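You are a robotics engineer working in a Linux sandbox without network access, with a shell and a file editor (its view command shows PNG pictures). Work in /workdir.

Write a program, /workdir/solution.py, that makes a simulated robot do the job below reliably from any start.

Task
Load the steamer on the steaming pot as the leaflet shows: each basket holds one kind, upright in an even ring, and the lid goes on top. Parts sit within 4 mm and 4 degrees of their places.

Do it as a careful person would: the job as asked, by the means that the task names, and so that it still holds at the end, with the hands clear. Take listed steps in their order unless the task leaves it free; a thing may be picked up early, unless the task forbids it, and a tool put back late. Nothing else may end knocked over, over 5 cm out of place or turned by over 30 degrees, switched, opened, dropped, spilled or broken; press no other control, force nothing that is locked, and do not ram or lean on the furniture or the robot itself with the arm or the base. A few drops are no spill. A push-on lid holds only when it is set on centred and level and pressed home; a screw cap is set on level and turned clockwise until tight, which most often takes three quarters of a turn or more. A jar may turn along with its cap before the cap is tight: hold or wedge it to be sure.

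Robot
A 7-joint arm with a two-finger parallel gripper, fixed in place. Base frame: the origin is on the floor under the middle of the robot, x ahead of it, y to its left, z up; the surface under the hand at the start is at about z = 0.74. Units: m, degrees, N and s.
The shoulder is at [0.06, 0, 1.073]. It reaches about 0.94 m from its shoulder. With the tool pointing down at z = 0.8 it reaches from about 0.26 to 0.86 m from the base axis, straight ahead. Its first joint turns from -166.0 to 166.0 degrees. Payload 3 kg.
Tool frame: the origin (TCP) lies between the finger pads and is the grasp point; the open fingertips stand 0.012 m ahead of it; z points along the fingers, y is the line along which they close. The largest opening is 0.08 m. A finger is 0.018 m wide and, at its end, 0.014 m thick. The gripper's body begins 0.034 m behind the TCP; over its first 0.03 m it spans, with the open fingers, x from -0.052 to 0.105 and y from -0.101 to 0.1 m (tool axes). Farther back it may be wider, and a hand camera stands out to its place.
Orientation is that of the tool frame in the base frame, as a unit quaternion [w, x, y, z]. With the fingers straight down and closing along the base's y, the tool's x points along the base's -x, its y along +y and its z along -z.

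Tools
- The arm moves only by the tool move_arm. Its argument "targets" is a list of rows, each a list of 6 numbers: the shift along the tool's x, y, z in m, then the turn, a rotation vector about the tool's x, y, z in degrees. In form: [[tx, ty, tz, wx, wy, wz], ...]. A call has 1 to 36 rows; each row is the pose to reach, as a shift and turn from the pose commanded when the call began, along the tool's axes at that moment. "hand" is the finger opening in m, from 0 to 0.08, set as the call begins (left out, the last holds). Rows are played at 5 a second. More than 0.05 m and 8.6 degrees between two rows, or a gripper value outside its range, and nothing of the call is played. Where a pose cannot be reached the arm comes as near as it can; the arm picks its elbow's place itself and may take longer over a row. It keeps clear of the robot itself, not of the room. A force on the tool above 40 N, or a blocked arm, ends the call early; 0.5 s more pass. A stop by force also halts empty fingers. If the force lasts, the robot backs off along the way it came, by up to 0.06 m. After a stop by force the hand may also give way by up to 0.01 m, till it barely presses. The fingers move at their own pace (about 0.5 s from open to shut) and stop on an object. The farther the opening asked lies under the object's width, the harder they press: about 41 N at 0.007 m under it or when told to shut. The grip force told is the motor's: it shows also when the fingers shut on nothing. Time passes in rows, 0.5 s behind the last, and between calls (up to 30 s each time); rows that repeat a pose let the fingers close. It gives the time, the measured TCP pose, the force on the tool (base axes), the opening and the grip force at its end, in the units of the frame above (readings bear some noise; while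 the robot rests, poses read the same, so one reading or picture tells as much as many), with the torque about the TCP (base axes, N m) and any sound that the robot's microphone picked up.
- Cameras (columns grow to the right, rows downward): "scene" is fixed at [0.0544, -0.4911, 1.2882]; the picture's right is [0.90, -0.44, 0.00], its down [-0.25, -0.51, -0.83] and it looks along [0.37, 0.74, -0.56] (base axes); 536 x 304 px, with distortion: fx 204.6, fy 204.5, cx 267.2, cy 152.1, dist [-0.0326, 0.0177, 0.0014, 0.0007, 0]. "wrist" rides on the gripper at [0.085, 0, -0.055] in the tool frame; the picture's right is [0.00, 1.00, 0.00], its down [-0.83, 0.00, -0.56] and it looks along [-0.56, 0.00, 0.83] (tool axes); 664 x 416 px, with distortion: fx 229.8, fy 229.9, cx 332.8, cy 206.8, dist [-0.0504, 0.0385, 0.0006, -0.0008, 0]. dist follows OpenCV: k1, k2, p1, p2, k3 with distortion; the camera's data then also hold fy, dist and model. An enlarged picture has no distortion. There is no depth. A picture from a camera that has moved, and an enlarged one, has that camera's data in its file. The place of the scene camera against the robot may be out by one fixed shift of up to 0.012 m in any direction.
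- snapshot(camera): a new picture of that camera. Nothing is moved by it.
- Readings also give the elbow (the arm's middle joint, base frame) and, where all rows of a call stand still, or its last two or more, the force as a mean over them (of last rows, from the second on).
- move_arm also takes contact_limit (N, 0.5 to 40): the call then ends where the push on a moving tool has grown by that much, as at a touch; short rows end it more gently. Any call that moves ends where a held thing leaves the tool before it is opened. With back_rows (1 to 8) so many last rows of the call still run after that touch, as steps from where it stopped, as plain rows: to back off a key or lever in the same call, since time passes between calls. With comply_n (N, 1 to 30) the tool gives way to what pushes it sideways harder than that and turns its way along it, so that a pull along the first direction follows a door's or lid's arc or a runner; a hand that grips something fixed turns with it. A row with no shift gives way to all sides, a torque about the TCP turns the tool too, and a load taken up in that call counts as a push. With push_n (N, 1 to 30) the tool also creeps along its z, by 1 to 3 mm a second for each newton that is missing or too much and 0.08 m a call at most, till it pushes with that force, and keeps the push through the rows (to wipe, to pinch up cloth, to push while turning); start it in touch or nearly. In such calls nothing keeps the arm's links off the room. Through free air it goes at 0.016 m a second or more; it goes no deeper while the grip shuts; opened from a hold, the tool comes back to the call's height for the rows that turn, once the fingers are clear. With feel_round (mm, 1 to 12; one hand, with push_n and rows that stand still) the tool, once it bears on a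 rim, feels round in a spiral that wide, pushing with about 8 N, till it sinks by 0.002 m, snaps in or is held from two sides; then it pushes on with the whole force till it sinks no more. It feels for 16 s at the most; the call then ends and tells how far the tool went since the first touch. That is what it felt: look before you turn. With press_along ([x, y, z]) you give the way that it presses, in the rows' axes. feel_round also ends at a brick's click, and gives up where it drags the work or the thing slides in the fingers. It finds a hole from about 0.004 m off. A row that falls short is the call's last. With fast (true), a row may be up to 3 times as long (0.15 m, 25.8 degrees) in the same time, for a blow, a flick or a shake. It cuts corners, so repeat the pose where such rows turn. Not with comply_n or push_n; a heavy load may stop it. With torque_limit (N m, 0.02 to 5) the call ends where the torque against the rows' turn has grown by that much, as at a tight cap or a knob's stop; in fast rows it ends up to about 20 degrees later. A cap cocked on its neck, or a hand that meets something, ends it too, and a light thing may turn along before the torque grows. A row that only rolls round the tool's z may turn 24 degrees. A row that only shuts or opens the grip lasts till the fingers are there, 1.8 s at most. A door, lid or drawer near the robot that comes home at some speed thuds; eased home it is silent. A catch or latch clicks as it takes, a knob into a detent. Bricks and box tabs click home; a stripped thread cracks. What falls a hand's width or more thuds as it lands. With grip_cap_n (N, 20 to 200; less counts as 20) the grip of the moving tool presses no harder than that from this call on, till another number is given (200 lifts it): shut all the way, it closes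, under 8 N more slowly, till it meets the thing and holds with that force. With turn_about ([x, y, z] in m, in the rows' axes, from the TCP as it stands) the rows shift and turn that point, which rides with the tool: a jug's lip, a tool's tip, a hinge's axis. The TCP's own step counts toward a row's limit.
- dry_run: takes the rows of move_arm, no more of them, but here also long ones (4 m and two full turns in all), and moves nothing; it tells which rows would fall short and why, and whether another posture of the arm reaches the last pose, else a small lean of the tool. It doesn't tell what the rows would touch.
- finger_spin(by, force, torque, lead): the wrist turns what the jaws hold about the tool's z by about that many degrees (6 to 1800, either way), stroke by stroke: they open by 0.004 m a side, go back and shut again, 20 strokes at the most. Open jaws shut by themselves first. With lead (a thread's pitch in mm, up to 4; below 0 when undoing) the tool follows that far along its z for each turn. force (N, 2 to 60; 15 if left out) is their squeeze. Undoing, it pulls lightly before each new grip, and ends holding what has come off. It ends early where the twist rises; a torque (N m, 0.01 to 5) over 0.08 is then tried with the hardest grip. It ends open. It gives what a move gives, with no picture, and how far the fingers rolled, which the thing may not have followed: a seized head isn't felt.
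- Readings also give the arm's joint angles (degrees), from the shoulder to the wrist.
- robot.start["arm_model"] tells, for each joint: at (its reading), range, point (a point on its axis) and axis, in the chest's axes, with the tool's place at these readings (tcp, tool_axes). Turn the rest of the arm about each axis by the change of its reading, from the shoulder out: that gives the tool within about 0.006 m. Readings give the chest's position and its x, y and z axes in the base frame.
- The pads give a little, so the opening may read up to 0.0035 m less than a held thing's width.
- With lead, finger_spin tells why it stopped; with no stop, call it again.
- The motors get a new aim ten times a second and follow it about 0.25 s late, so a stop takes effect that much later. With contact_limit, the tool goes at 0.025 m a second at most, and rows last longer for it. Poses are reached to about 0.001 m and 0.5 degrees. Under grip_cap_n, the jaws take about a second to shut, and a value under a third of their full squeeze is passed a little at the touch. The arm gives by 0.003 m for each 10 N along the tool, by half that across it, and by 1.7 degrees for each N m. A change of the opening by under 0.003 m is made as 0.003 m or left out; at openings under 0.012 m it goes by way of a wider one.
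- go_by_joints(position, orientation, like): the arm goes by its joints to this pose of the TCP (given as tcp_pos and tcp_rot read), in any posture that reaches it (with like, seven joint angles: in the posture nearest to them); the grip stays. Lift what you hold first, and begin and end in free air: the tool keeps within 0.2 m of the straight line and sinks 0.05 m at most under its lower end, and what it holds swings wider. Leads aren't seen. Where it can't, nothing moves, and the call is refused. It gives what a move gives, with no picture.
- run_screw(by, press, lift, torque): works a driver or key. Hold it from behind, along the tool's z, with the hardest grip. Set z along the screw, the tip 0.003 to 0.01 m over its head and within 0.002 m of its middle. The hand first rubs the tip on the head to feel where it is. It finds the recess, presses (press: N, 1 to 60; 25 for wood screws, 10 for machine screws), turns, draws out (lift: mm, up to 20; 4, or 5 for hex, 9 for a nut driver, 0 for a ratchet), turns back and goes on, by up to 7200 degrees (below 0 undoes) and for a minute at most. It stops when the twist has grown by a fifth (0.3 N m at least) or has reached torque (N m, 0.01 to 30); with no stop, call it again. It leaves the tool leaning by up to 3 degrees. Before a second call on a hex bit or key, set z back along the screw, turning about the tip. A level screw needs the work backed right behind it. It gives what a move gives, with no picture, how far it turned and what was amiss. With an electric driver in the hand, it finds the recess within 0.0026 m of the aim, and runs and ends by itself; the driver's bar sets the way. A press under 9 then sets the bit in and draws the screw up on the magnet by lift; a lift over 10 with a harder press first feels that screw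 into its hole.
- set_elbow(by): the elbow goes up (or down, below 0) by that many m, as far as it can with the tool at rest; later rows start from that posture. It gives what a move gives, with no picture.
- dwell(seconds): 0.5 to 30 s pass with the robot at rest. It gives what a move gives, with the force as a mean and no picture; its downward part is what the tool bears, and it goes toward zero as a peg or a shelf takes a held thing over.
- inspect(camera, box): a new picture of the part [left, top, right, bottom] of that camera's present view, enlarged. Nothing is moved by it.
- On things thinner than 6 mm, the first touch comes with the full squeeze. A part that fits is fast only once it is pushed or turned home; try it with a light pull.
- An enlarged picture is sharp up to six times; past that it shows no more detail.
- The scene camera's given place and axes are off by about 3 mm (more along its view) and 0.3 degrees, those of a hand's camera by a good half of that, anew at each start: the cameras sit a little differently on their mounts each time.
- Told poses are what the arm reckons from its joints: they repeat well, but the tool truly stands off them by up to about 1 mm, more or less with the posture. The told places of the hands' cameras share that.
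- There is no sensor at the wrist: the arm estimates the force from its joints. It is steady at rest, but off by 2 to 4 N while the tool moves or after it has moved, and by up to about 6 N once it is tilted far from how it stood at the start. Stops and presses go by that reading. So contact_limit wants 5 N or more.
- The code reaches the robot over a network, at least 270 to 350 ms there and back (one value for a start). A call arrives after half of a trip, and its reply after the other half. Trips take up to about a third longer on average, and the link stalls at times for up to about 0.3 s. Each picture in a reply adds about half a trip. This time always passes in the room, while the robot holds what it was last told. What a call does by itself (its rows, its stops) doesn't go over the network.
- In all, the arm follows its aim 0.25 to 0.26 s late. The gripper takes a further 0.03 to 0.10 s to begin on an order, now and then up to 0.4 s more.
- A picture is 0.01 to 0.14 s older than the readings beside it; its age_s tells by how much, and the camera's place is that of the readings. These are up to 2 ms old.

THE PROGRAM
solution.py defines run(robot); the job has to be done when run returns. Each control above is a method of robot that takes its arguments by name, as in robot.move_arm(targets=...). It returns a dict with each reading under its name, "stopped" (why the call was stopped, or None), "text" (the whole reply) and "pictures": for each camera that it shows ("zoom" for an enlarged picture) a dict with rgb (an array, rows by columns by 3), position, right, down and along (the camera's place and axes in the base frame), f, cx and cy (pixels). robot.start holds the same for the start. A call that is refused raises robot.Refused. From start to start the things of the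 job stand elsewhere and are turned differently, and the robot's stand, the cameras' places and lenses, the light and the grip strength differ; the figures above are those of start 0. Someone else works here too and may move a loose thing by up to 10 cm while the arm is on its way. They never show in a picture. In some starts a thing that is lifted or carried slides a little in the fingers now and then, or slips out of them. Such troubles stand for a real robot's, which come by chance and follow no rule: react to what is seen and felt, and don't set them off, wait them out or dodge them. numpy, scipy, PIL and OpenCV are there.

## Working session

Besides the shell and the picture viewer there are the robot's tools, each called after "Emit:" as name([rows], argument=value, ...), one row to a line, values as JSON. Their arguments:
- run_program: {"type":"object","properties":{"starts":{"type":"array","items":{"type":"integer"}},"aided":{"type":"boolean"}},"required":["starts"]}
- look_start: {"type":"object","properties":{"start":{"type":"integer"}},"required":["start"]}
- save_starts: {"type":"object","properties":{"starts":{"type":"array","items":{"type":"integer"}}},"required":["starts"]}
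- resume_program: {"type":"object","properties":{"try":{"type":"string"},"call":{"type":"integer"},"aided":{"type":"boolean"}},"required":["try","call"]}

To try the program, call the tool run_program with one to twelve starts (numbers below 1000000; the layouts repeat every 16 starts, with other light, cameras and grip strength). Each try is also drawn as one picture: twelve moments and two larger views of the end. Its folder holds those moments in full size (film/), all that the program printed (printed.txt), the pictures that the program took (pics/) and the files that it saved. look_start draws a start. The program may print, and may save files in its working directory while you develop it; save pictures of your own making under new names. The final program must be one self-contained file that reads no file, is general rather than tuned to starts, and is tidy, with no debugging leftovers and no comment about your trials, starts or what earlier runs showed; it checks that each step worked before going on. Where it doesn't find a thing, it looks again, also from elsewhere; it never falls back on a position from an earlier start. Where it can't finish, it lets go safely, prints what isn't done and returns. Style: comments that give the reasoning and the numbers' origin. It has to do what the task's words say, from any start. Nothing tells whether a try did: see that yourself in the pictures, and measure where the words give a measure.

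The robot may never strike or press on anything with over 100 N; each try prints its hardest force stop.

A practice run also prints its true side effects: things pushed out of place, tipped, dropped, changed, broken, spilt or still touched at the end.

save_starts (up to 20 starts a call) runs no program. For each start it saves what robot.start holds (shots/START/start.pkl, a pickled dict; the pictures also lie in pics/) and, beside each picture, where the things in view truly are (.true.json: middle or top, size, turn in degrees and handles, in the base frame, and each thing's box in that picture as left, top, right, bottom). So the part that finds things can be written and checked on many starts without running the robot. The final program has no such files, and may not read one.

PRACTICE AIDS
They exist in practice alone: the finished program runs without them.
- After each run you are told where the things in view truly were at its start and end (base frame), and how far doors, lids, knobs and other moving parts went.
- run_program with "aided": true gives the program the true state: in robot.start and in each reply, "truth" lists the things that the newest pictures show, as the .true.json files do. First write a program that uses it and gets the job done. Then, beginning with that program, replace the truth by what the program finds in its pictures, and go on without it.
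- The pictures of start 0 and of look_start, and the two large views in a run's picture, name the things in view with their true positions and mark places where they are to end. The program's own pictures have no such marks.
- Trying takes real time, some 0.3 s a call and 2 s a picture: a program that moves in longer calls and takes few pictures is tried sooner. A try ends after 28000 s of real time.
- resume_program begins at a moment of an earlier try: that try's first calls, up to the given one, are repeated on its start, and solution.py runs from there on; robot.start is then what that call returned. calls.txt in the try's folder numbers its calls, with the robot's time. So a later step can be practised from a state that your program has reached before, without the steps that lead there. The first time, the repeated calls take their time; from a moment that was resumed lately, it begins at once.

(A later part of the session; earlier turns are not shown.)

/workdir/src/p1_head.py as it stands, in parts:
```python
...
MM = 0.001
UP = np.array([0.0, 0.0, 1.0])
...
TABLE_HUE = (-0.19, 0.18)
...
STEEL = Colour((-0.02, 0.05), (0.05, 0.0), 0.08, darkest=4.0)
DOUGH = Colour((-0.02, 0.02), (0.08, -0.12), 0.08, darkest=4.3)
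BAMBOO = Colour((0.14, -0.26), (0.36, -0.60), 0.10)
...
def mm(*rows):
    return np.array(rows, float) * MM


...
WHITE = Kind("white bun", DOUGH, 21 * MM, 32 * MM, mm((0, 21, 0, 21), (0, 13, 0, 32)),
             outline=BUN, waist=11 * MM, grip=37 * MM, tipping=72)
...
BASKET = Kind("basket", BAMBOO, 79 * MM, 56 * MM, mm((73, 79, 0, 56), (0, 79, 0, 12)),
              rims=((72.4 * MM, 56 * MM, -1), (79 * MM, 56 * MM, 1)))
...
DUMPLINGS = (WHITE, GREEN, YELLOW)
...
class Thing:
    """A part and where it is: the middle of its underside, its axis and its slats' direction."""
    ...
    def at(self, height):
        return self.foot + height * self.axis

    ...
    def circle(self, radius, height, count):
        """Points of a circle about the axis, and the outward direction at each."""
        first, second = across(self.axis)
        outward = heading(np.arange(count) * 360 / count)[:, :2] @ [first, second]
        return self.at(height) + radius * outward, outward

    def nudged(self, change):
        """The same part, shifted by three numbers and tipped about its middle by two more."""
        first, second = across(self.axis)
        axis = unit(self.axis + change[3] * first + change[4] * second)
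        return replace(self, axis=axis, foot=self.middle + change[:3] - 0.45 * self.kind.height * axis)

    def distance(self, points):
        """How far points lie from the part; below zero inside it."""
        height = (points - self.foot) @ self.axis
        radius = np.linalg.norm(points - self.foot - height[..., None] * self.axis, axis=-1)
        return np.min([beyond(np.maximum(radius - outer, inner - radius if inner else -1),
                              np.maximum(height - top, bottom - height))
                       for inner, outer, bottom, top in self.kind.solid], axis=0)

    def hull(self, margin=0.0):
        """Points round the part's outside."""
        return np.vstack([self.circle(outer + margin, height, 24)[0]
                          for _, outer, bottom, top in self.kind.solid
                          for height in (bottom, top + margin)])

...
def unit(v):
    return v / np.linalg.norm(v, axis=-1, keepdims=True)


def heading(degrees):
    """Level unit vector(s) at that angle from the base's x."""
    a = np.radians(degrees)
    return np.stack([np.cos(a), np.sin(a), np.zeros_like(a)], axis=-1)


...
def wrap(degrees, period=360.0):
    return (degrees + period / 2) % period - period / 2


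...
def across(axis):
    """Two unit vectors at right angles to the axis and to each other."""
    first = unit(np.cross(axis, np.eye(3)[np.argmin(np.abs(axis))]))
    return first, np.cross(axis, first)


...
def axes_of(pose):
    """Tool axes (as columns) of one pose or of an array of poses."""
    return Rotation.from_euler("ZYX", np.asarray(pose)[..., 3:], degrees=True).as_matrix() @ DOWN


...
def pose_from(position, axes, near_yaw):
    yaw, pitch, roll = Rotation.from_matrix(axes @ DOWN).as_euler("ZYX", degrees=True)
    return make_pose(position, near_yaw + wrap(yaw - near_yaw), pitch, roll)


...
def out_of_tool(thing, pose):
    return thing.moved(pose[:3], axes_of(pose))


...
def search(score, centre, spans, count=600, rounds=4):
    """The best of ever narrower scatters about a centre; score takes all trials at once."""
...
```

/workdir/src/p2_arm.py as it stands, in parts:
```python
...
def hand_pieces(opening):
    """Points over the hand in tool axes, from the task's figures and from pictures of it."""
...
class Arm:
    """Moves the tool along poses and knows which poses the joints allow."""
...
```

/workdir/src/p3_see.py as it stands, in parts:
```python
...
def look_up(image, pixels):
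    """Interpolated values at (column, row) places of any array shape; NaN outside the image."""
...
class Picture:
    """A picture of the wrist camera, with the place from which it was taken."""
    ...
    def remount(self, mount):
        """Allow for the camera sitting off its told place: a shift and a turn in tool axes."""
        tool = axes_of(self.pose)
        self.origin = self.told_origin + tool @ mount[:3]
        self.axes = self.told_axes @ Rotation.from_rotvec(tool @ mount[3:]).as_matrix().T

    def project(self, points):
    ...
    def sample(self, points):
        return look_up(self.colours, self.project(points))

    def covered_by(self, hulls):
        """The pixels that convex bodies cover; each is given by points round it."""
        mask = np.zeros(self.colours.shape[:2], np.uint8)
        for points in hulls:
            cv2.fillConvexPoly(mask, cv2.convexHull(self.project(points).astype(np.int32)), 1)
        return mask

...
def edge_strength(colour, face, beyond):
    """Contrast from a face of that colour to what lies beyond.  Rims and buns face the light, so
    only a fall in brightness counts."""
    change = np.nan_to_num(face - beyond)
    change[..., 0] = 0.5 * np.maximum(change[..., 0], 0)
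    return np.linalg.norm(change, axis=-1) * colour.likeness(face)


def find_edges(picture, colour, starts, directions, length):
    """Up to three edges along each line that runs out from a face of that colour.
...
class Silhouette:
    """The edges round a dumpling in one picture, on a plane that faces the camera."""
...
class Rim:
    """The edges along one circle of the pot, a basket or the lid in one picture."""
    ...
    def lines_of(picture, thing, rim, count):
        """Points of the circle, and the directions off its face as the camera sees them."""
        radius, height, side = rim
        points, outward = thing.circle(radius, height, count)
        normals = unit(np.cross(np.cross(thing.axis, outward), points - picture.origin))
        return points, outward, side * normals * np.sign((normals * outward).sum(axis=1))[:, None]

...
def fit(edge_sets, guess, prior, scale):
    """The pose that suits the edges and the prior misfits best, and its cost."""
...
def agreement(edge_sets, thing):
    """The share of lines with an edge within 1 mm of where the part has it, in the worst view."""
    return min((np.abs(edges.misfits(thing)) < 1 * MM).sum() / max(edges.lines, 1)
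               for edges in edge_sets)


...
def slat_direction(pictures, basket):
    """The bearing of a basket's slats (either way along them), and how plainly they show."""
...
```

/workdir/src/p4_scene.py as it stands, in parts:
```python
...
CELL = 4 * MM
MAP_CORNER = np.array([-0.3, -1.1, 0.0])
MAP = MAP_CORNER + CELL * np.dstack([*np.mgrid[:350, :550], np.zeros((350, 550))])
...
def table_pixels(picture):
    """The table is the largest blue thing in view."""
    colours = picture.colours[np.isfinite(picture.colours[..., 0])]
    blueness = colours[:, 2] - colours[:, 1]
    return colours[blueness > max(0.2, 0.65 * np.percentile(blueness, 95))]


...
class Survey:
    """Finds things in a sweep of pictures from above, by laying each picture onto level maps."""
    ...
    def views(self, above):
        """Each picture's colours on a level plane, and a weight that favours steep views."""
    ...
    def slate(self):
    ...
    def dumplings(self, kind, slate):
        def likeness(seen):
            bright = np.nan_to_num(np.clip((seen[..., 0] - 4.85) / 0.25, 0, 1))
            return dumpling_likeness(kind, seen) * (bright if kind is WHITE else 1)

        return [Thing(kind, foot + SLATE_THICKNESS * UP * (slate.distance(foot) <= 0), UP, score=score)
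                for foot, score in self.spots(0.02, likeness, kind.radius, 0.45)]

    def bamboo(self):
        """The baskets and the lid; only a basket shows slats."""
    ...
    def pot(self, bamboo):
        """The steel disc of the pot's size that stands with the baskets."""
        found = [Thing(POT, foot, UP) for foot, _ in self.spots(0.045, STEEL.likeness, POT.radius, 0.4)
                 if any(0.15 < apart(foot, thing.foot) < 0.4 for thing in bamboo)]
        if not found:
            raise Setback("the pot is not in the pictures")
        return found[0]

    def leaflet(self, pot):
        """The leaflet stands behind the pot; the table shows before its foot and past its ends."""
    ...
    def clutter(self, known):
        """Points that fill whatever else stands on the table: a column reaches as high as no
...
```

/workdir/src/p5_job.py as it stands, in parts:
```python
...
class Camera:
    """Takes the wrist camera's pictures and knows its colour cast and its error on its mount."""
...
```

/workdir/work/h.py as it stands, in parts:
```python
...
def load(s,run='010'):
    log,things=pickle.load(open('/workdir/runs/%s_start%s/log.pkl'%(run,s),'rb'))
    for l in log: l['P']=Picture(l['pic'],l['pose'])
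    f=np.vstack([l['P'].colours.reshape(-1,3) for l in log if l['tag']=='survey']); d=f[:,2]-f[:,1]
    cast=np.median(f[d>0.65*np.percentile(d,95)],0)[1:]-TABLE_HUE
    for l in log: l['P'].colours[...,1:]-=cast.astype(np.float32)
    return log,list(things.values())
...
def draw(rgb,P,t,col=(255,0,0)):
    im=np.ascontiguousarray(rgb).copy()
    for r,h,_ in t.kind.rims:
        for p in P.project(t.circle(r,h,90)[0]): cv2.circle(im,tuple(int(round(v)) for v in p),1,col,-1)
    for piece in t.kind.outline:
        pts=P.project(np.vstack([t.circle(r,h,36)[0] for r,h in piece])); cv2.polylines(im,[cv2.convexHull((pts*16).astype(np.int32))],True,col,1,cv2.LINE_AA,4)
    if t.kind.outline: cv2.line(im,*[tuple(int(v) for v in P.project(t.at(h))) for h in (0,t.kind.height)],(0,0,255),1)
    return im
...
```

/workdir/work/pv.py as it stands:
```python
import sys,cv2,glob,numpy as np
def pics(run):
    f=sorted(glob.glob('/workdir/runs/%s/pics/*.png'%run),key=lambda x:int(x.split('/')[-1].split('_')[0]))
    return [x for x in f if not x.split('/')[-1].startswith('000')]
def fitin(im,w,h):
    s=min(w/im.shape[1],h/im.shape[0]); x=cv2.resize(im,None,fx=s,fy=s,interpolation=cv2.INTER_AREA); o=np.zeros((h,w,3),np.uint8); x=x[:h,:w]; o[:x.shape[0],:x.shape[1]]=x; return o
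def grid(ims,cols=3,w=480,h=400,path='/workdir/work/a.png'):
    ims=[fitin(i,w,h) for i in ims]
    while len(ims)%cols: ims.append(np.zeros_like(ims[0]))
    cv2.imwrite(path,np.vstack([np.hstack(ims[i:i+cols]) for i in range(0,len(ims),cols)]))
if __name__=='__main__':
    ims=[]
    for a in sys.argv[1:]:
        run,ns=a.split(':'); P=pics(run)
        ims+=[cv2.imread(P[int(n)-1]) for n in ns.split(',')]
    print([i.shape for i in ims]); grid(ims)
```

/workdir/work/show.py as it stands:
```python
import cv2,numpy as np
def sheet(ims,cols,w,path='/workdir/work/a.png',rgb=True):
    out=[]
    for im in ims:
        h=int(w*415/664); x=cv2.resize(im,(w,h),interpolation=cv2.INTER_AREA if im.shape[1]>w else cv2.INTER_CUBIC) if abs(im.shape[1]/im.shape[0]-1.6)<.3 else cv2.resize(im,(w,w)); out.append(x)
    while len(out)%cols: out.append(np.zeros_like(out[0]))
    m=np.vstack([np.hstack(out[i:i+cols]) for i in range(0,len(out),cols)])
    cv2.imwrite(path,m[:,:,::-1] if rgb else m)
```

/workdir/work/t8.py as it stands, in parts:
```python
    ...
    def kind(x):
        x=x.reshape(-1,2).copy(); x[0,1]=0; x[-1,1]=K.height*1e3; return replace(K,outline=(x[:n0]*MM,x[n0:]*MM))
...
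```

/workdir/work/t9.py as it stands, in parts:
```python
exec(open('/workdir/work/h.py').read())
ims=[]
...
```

View /workdir/work/a.png

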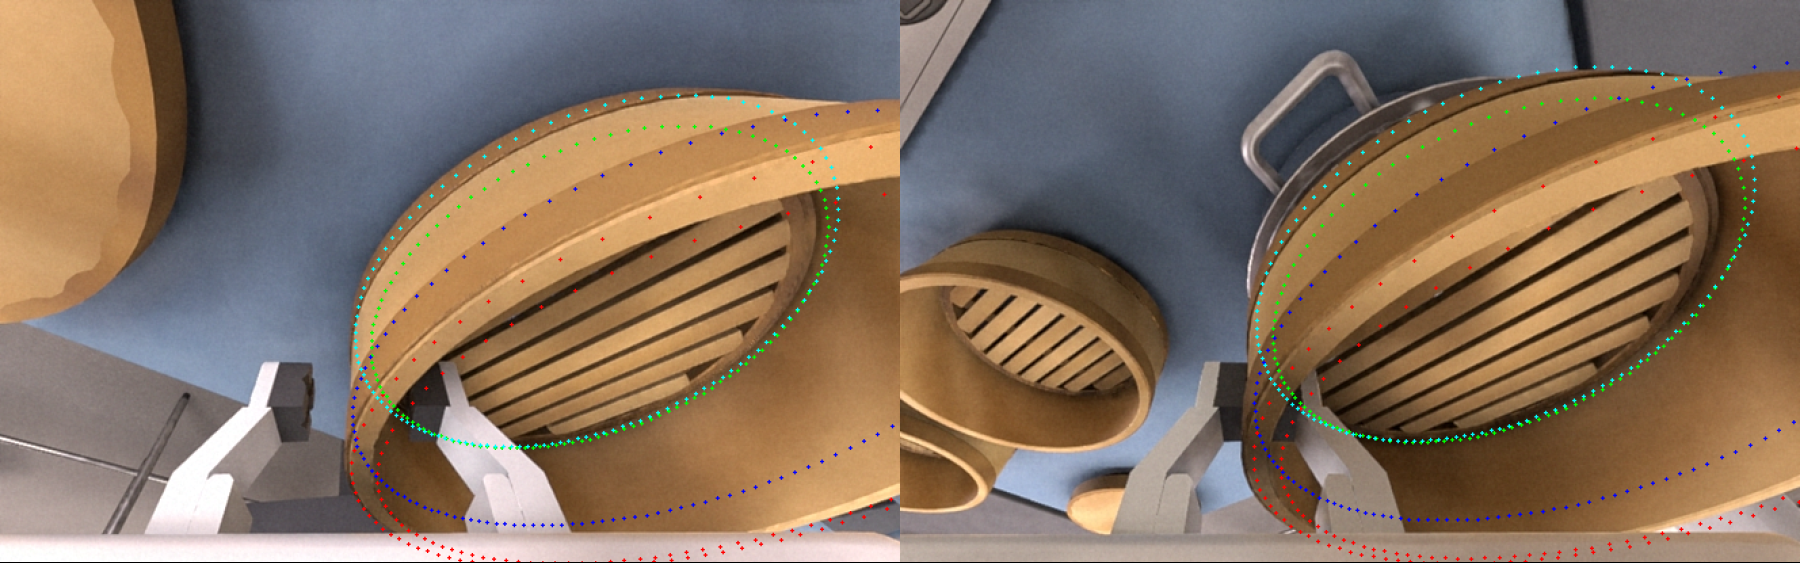

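```bash
cd /workdir && ls shots | tr '\n' ' '; cat > work/r.py <<'EOF'
exec(open('/workdir/work/h.py').read())
import json,re
from pv import pics,grid
def data(path):
    p=json.load(open(path.replace('.png','.json'))); p['rgb']=cv2.imread(path)[:,:,::-1].copy(); return p
class Run:
    def __init__(s,name,mount=np.zeros(6)):
        s.name=name; s.files=pics(name); s.mount=np.array(mount)
        st=pickle.load(open('/workdir/shots/%s/start.pkl'%name.split('start')[1],'rb'))
        class Rb: start=st
        s.arm=Arm(Rb); s.cam=Camera(s.arm)
        t=np.vstack([table_pixels(Picture(data(f),np.zeros(6))) for f in s.files[:6]])
        s.cast=np.r_[0,np.median(t[:,1:],0)-TABLE_HUE].astype(np.float32)
    def pic(s,n):
        d=data(s.files[n-1]); P=Picture(d,np.zeros(6)); u,_,v=np.linalg.svd(P.told_axes.T@s.cam.axes); tool=u@v
        P.pose=pose_from(P.told_origin-tool@s.cam.place,tool,0); P.remount(s.mount); P.colours-=s.cast; P.rgb=d['rgb']; return P
def vec(s): return np.array([float(x) for x in s.split()])
EOF
cat > work/t10.py <<'EOF'
exec(open('/workdir/work/r.py').read())
cases=[]
for name,mt in (('011_start2',(-3.1,.9,1.5)),('011_start4',(-.9,-.9,2.2))):
    R=Run(name,np.r_[mm(*mt),0,0,0]); L=open('/workdir/runs/%s/dev.txt'%name).read().split('\n')
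    for i,l in enumerate(L):
        m=re.search(r'p(\d+)  held: mid \[(.*?)\] axis \[(.*?)\] basket \[(.*?)\].*err \[(.*?)\] true tilt (\S+) yaw (\S+)',l)
        if m:
            P=R.pic(int(m[1])); est=out_of_tool(Thing(BASKET,vec(m[2])*MM-.45*.056*unit(vec(m[3])),unit(vec(m[3]))),P.pose)
            true=est.at(.028)-vec(m[5])*MM
            mid=vec(re.search(r'mid \[(.*?)\]',L[i-1])[1])*MM
            cases.append((P,out_of_tool(Thing(BASKET,mid+.45*.056*UP,-UP),P.pose),true,float(m[7]),float(m[6])))
def find_round2(pictures, guess, spans, tip,kind):
    guess=replace(guess,kind=kind)
    lines = [(picture, *Rim.lines_of(picture, guess, rim, 60)) for picture in pictures for rim in kind.rims]
    tips = np.array(across(guess.axis))
    def score(changes):
        turns = np.cross(guess.axis, changes[:, 3:] @ tips)[:, None]
        total = 0.0
        for picture, points, _, normals in lines:
            moved = points + (changes[:, :3]@spans)[:,None] + np.cross(turns, points - guess.middle)
            strength = edge_strength(kind.colour, picture.sample(moved - 1.5 * MM * normals), picture.sample(moved + 1.5 * MM * normals))
            total = total + np.minimum(strength, 0.25).mean(axis=1)
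        return total
    c=search(score, np.zeros(5), np.r_[1,1,1, np.radians([tip, tip])], 2500); c[:3]=c[:3]@spans
    thing = guess.nudged(c)
    prior=lambda t: 4*np.r_[np.linalg.solve(spans.T,t.middle-guess.middle),(t.axis-guess.axis)/np.radians(tip)]
    for width, scale in ((4 * MM, 1 * MM), (2.5 * MM, 0.4 * MM)):
        edge_sets = [Rim(picture, thing, rim, width) for picture in pictures for rim in kind.rims]
        thing, _ = fit(edge_sets, thing, prior, scale)
    return thing, agreement(edge_sets, thing)
def blank(P,op):
    hand=[P.pose[:3]+piece[piece[:,2]>-45*MM]@axes_of(P.pose).T for piece in hand_pieces(op)[:5]]
    P.colours[P.covered_by(hand)>0]=np.nan
for P,*_ in cases: blank(P,.006)
for rims in (BASKET.rims,BASKET.rims[:1],((.073,.056,-1),)):
  print(rims); ims=[]
  for P,g,true,yaw,tilt in cases:
    A=axes_of(P.pose); t,ag=find_round2([P],g,mm(8,1,4)[:,None]*A.T,3,replace(BASKET,rims=rims))
    print('prior err',(g.at(.028)-true)@A*1e3,'fit err',(t.at(.028)-true)@A*1e3,'tilt %.1f true %.0f ag %.2f turn err %.1f'%(t.tilt,tilt,ag,wrap(slat_direction([P],t)[0]-yaw,180)))
    im=draw(P.rgb,P,t); im[np.isnan(P.colours[...,0])]//=2; ims.append(im[:,:,::-1])
grid(ims[:6],3,560,350)
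EOF
python3 work/t10.py
```

```text
0 1 10 11 12 13 14 15 16 17 18 19 2 20 21 22 23 24 25 26 27 28 29 3 30 31 32 33 34 35 4 5 6 7 8 9 ((0.0724, 0.056, -1), (0.079, 0.056, 1))
prior err [-2.13 -0.3   0.71] fit err [ 0.81 -0.67  1.81] tilt 0.5 true 0 ag 0.89 turn err -0.4
prior err [ 0.63 -0.61  1.81] fit err [-0.11 -0.5   1.45] tilt 0.6 true 1 ag 0.84 turn err -0.3
prior err [1.07 0.04 1.17] fit err [0.69 0.01 1.96] tilt 1.1 true 1 ag 0.87 turn err -0.8
prior err [3.62 0.16 2.07] fit err [ 1.03 -0.12  2.18] tilt 1.0 true 1 ag 0.93 turn err 0.3
prior err [-2.48 -0.    1.86] fit err [-1.1   0.17  1.9 ] tilt 0.8 true 1 ag 0.74 turn err 0.5
prior err [-2.95  0.75 -0.27] fit err [-8.48  0.71  0.45] tilt 1.5 true 1 ag 0.69 turn err 2.2
prior err [ 0.72 -0.6  -0.2 ] fit err [ 0.   -0.7  -0.23] tilt 0.8 true 1 ag 0.89 turn err -0.5
((0.0724, 0.056, -1),)
prior err [-2.13 -0.3   0.71] fit err [-4.35 -0.19  0.6 ] tilt 2.0 true 0 ag 0.88 turn err 0.3
prior err [ 0.63 -0.61  1.81] fit err [-0.64 -0.71  0.29] tilt 1.5 true 1 ag 0.76 turn err 0.6
prior err [1.07 0.04 1.17] fit err [ 0.63 -0.03  2.11] tilt 0.8 true 1 ag 0.85 turn err -0.2
prior err [3.62 0.16 2.07] fit err [ 1.13 -0.16  2.56] tilt 0.5 true 1 ag 0.88 turn err 1.1
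prior err [-2.48 -0.    1.86] fit err [-1.95  0.64  1.52] tilt 1.1 true 1 ag 0.98 turn err 0.5
prior err [-2.95  0.75 -0.27] fit err [-6.52  0.66 -0.34] tilt 1.7 true 1 ag 0.78 turn err 0.2
prior err [ 0.72 -0.6  -0.2 ] fit err [-6.47 -0.57 -1.49] tilt 2.6 true 1 ag 0.78 turn err -1.0
((0.073, 0.056, -1),)
prior err [-2.13 -0.3   0.71] fit err [ 0.26 -0.63  1.93] tilt 0.4 true 0 ag 0.97 turn err -0.2
prior err [ 0.63 -0.61  1.81] fit err [ 0.28 -0.64  1.4 ] tilt 0.6 true 1 ag 0.79 turn err -0.2
prior err [1.07 0.04 1.17] fit err [ 0.12 -0.44  1.82] tilt 1.0 true 1 ag 1.00 turn err -0.7
prior err [3.62 0.16 2.07] fit err [0.48 0.1  2.68] tilt 0.6 true 1 ag 0.90 turn err 1.1
prior err [-2.48 -0.    1.86] fit err [-2.31  0.34  1.69] tilt 1.0 true 1 ag 0.93 turn err 0.5
prior err [-2.95  0.75 -0.27] fit err [-2.26  0.52  0.83] tilt 0.8 true 1 ag 0.93 turn err 0.8
prior err [ 0.72 -0.6  -0.2 ] fit err [-0.29 -0.14 -0.17] tilt 0.8 true 1 ag 0.98 turn err -0.7
```

View /workdir/work/a.png

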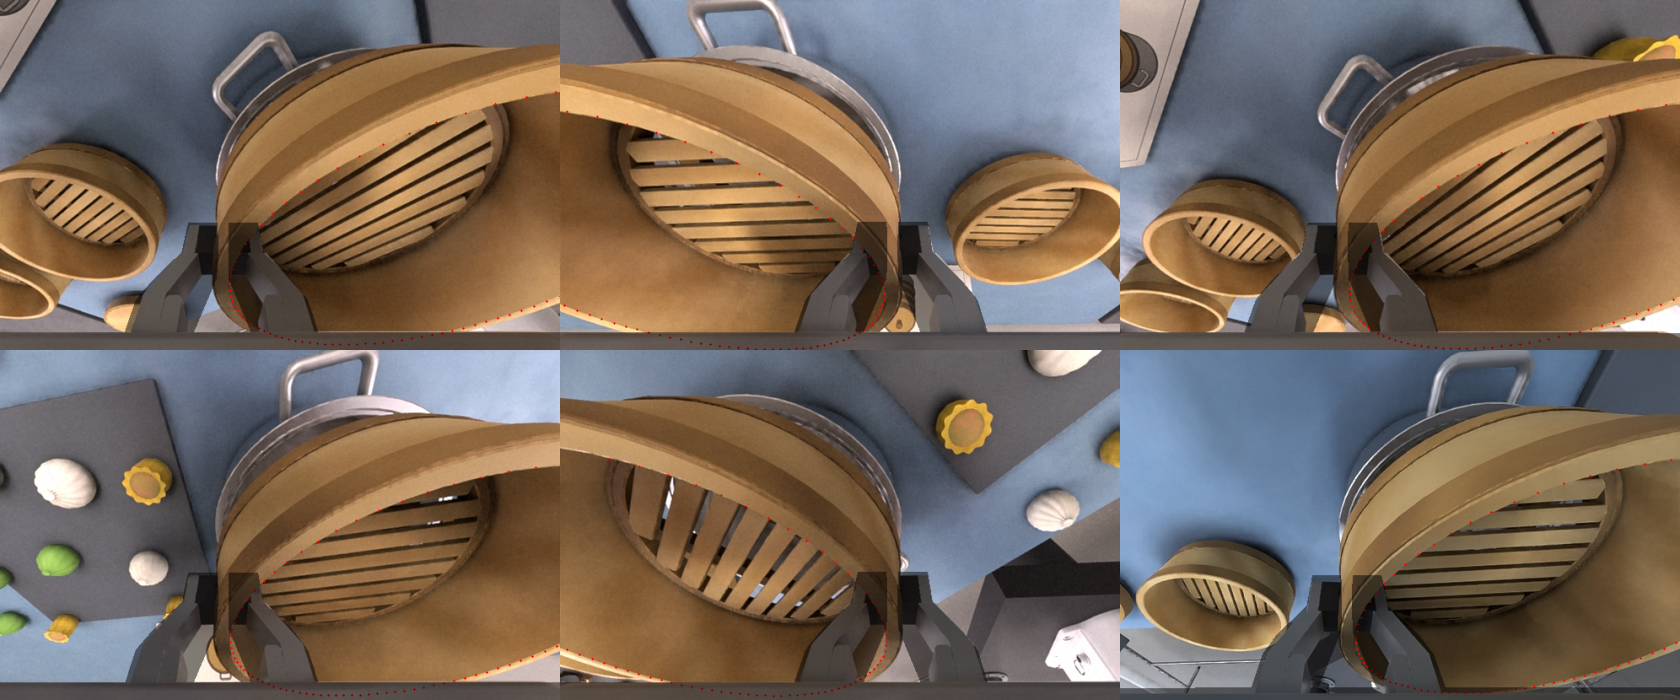

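```bash
cd /workdir && cat > work/t11.py <<'EOF'
exec(open('/workdir/work/r.py').read())
R=Run('011_start4',np.r_[mm(-.9,-.9,2.2),0,0,0])
def edges(P,t,im):
    outward = heading(np.arange(72) * 5.)[:, :2] @ np.array(across(unit(t.middle-P.origin)))
    pl,_=find_edges(P,t.kind.colour,t.middle+.25*t.kind.radius*outward,outward,1.1*t.kind.radius+10*MM)
    for k,c in ((2,(0,0,255)),(1,(0,255,255)),(0,(0,255,0))):
        for p in P.project(pl[:,k]): cv2.circle(im,tuple(int(round(v)) for v in p),2,c,-1)
ims=[]
for n,foot in [(19,(261.3,219.2,740)),(20,(261.3,219.2,740)),(22,(261.3,219.2,740)),(113,(360,398.3,804)),(114,(360,398.3,804)),(116,(360,398.3,804)),(110,(360.6,399.4,855)),(107,(480,275,750)),(111,(360,398.3,804))]:
    P=R.pic(n); t=Thing(WHITE,mm(*foot),UP); im=draw(P.rgb,P,t); edges(P,t,im)
    c=P.project(t.middle); r=int(P.focal[0]*.036/np.linalg.norm(t.middle-P.origin)); c=c.astype(int)
    ims.append(np.pad(im,((r,r),(r,r),(0,0)))[c[1]:c[1]+2*r,c[0]:c[0]+2*r,::-1])
    print(n,P.pose*[1e3,1e3,1e3,1,1,1],agreement([Silhouette(P,t)],t))
grid(ims,3,420,420)
EOF
python3 work/t11.py
```

```text
19 [ 297.99  228.64  825.68 -172.74   -0.19   -0.26] 0.7638888888888888
20 [259.55 221.75 893.14  52.43  24.73  -0.12] 0.7083333333333334
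22 [ 263.48  220.03  756.59 -147.21  -15.16   -0.21] 0.2638888888888889
113 [368.72 361.82 889.82 104.36  -0.22  -0.03] 0.5694444444444444
114 [322.79 389.64 889.57  14.52  -0.11   0.25] 0.8055555555555556
116 [359.47 398.94 820.64   4.24  -4.79   0.2 ] 0.7777777777777778
110 [360.22 399.03 872.04  -1.04  -0.03   0.07] 0.5277777777777778
107 [442.57 282.75 835.76 -10.23  -0.18   0.1 ] 0.7083333333333334
111 [ 346.07  398.85 1015.96   -0.38   20.02    0.17] 0.8611111111111112
```

View /workdir/work/a.png

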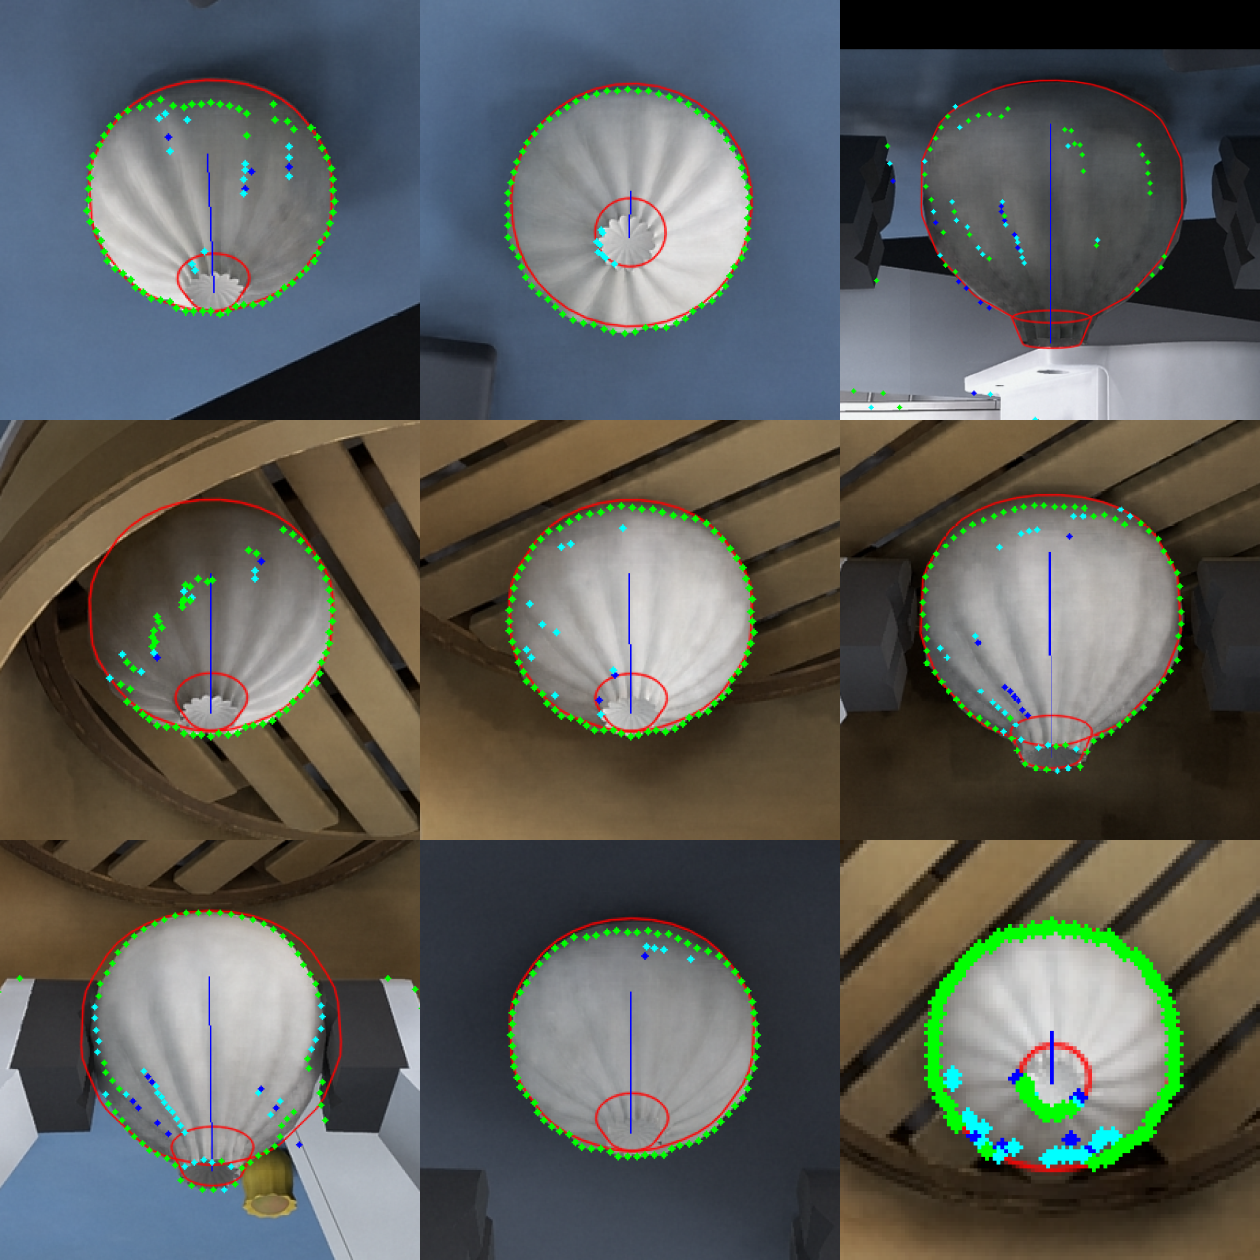

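```bash
cd /workdir && sed -i 's/0.08, darkest=4.3)/0.08, darkest=3.3)/' src/p1_head.py && python3 work/t11.py && cp work/a.png work/b.png && cat > work/t12.py <<'EOF'
exec(open('/workdir/work/r.py').read())
def survey_map(R,ns,op=.015):
    Ps=[R.pic(n) for n in ns]
    for P in Ps: P.blank(op,[])
    t0=time.time(); S=Survey(Ps,.74); slate=S.slate(); bam=S.bamboo(); pot=S.pot(bam); leaf=S.leaflet(pot)
    large=[leaf,pot,*bam]; dum=[p for k in DUMPLINGS for p in S.dumplings(k,slate) if min(t.distance(p.middle) for t in large)>0]
    cl=S.clutter([slate,*large,*dum]); print('time',time.time()-t0,len(S.pictures),leaf)
    acc=0;W=1e-9
    for P,(seen,w) in zip(S.pictures,S.views(0.0)):
        rgb=look_up(P.rgb.astype(np.float32),P.project(MAP+.74*UP)); w=w**4; acc=acc+np.nan_to_num(rgb)*w[...,None]; W=W+w
    im=(acc/W[...,None]).astype(np.uint8)
    c=((cl.data[1:,:2]-MAP_CORNER[:2])/CELL).round().astype(int); H=np.zeros(MAP.shape[:2]); np.maximum.at(H,(c[:,0],c[:,1]),cl.data[1:,2]-.74)
    im[H>0]=np.c_[np.full((H>0).sum(),255),np.clip(H[H>0]/.16*255,0,255),np.zeros((H>0).sum())]
    im=cv2.resize(im,None,fx=2,fy=2)
    px=lambda p:((p[...,:2]-MAP_CORNER[:2])/CELL*2)[...,::-1].astype(np.int32)
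    for t in [pot,*bam,*dum]: cv2.circle(im,tuple(int(v) for v in px(t.foot)),int(t.kind.radius/CELL*2),(255,0,255),1)
    for t in (slate,leaf): cv2.polylines(im,[cv2.convexHull(px(t.hull()))],True,(0,255,0))
    cv2.drawContours(im,cv2.findContours(cv2.resize(S.table,None,fx=2,fy=2),0,1)[0],-1,(0,255,255))
    return im[::-1,::-1,::-1]
if __name__=='__main__':
    R=Run('011_start4',np.r_[mm(-.9,-.9,2.2),0,0,0])
    grid([survey_map(R,range(23,36)),survey_map(Run('011_start2'),range(1,13))],2,950,605)
EOF
python3 work/t12.py
```

```text
19 [ 297.99  228.64  825.68 -172.74   -0.19   -0.26] 1.0
20 [259.55 221.75 893.14  52.43  24.73  -0.12] 0.7083333333333334
22 [ 263.48  220.03  756.59 -147.21  -15.16   -0.21] 0.8333333333333334
113 [368.72 361.82 889.82 104.36  -0.22  -0.03] 0.5972222222222222
114 [322.79 389.64 889.57  14.52  -0.11   0.25] 0.8611111111111112
116 [359.47 398.94 820.64   4.24  -4.79   0.2 ] 0.8194444444444444
110 [360.22 399.03 872.04  -1.04  -0.03   0.07] 0.5694444444444444
107 [442.57 282.75 835.76 -10.23  -0.18   0.1 ] 0.8888888888888888
111 [ 346.07  398.85 1015.96   -0.38   20.02    0.17] 0.9861111111111112
time 6.311603307723999 13 Leaflet(foot=array([0.43, 0.57, 0.74]), facing=np.float64(48.107520788819365))
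time 5.8758745193481445 12 Leaflet(foot=array([0.5 , 0.58, 0.74]), facing=np.float64(42.65382978895569))
```

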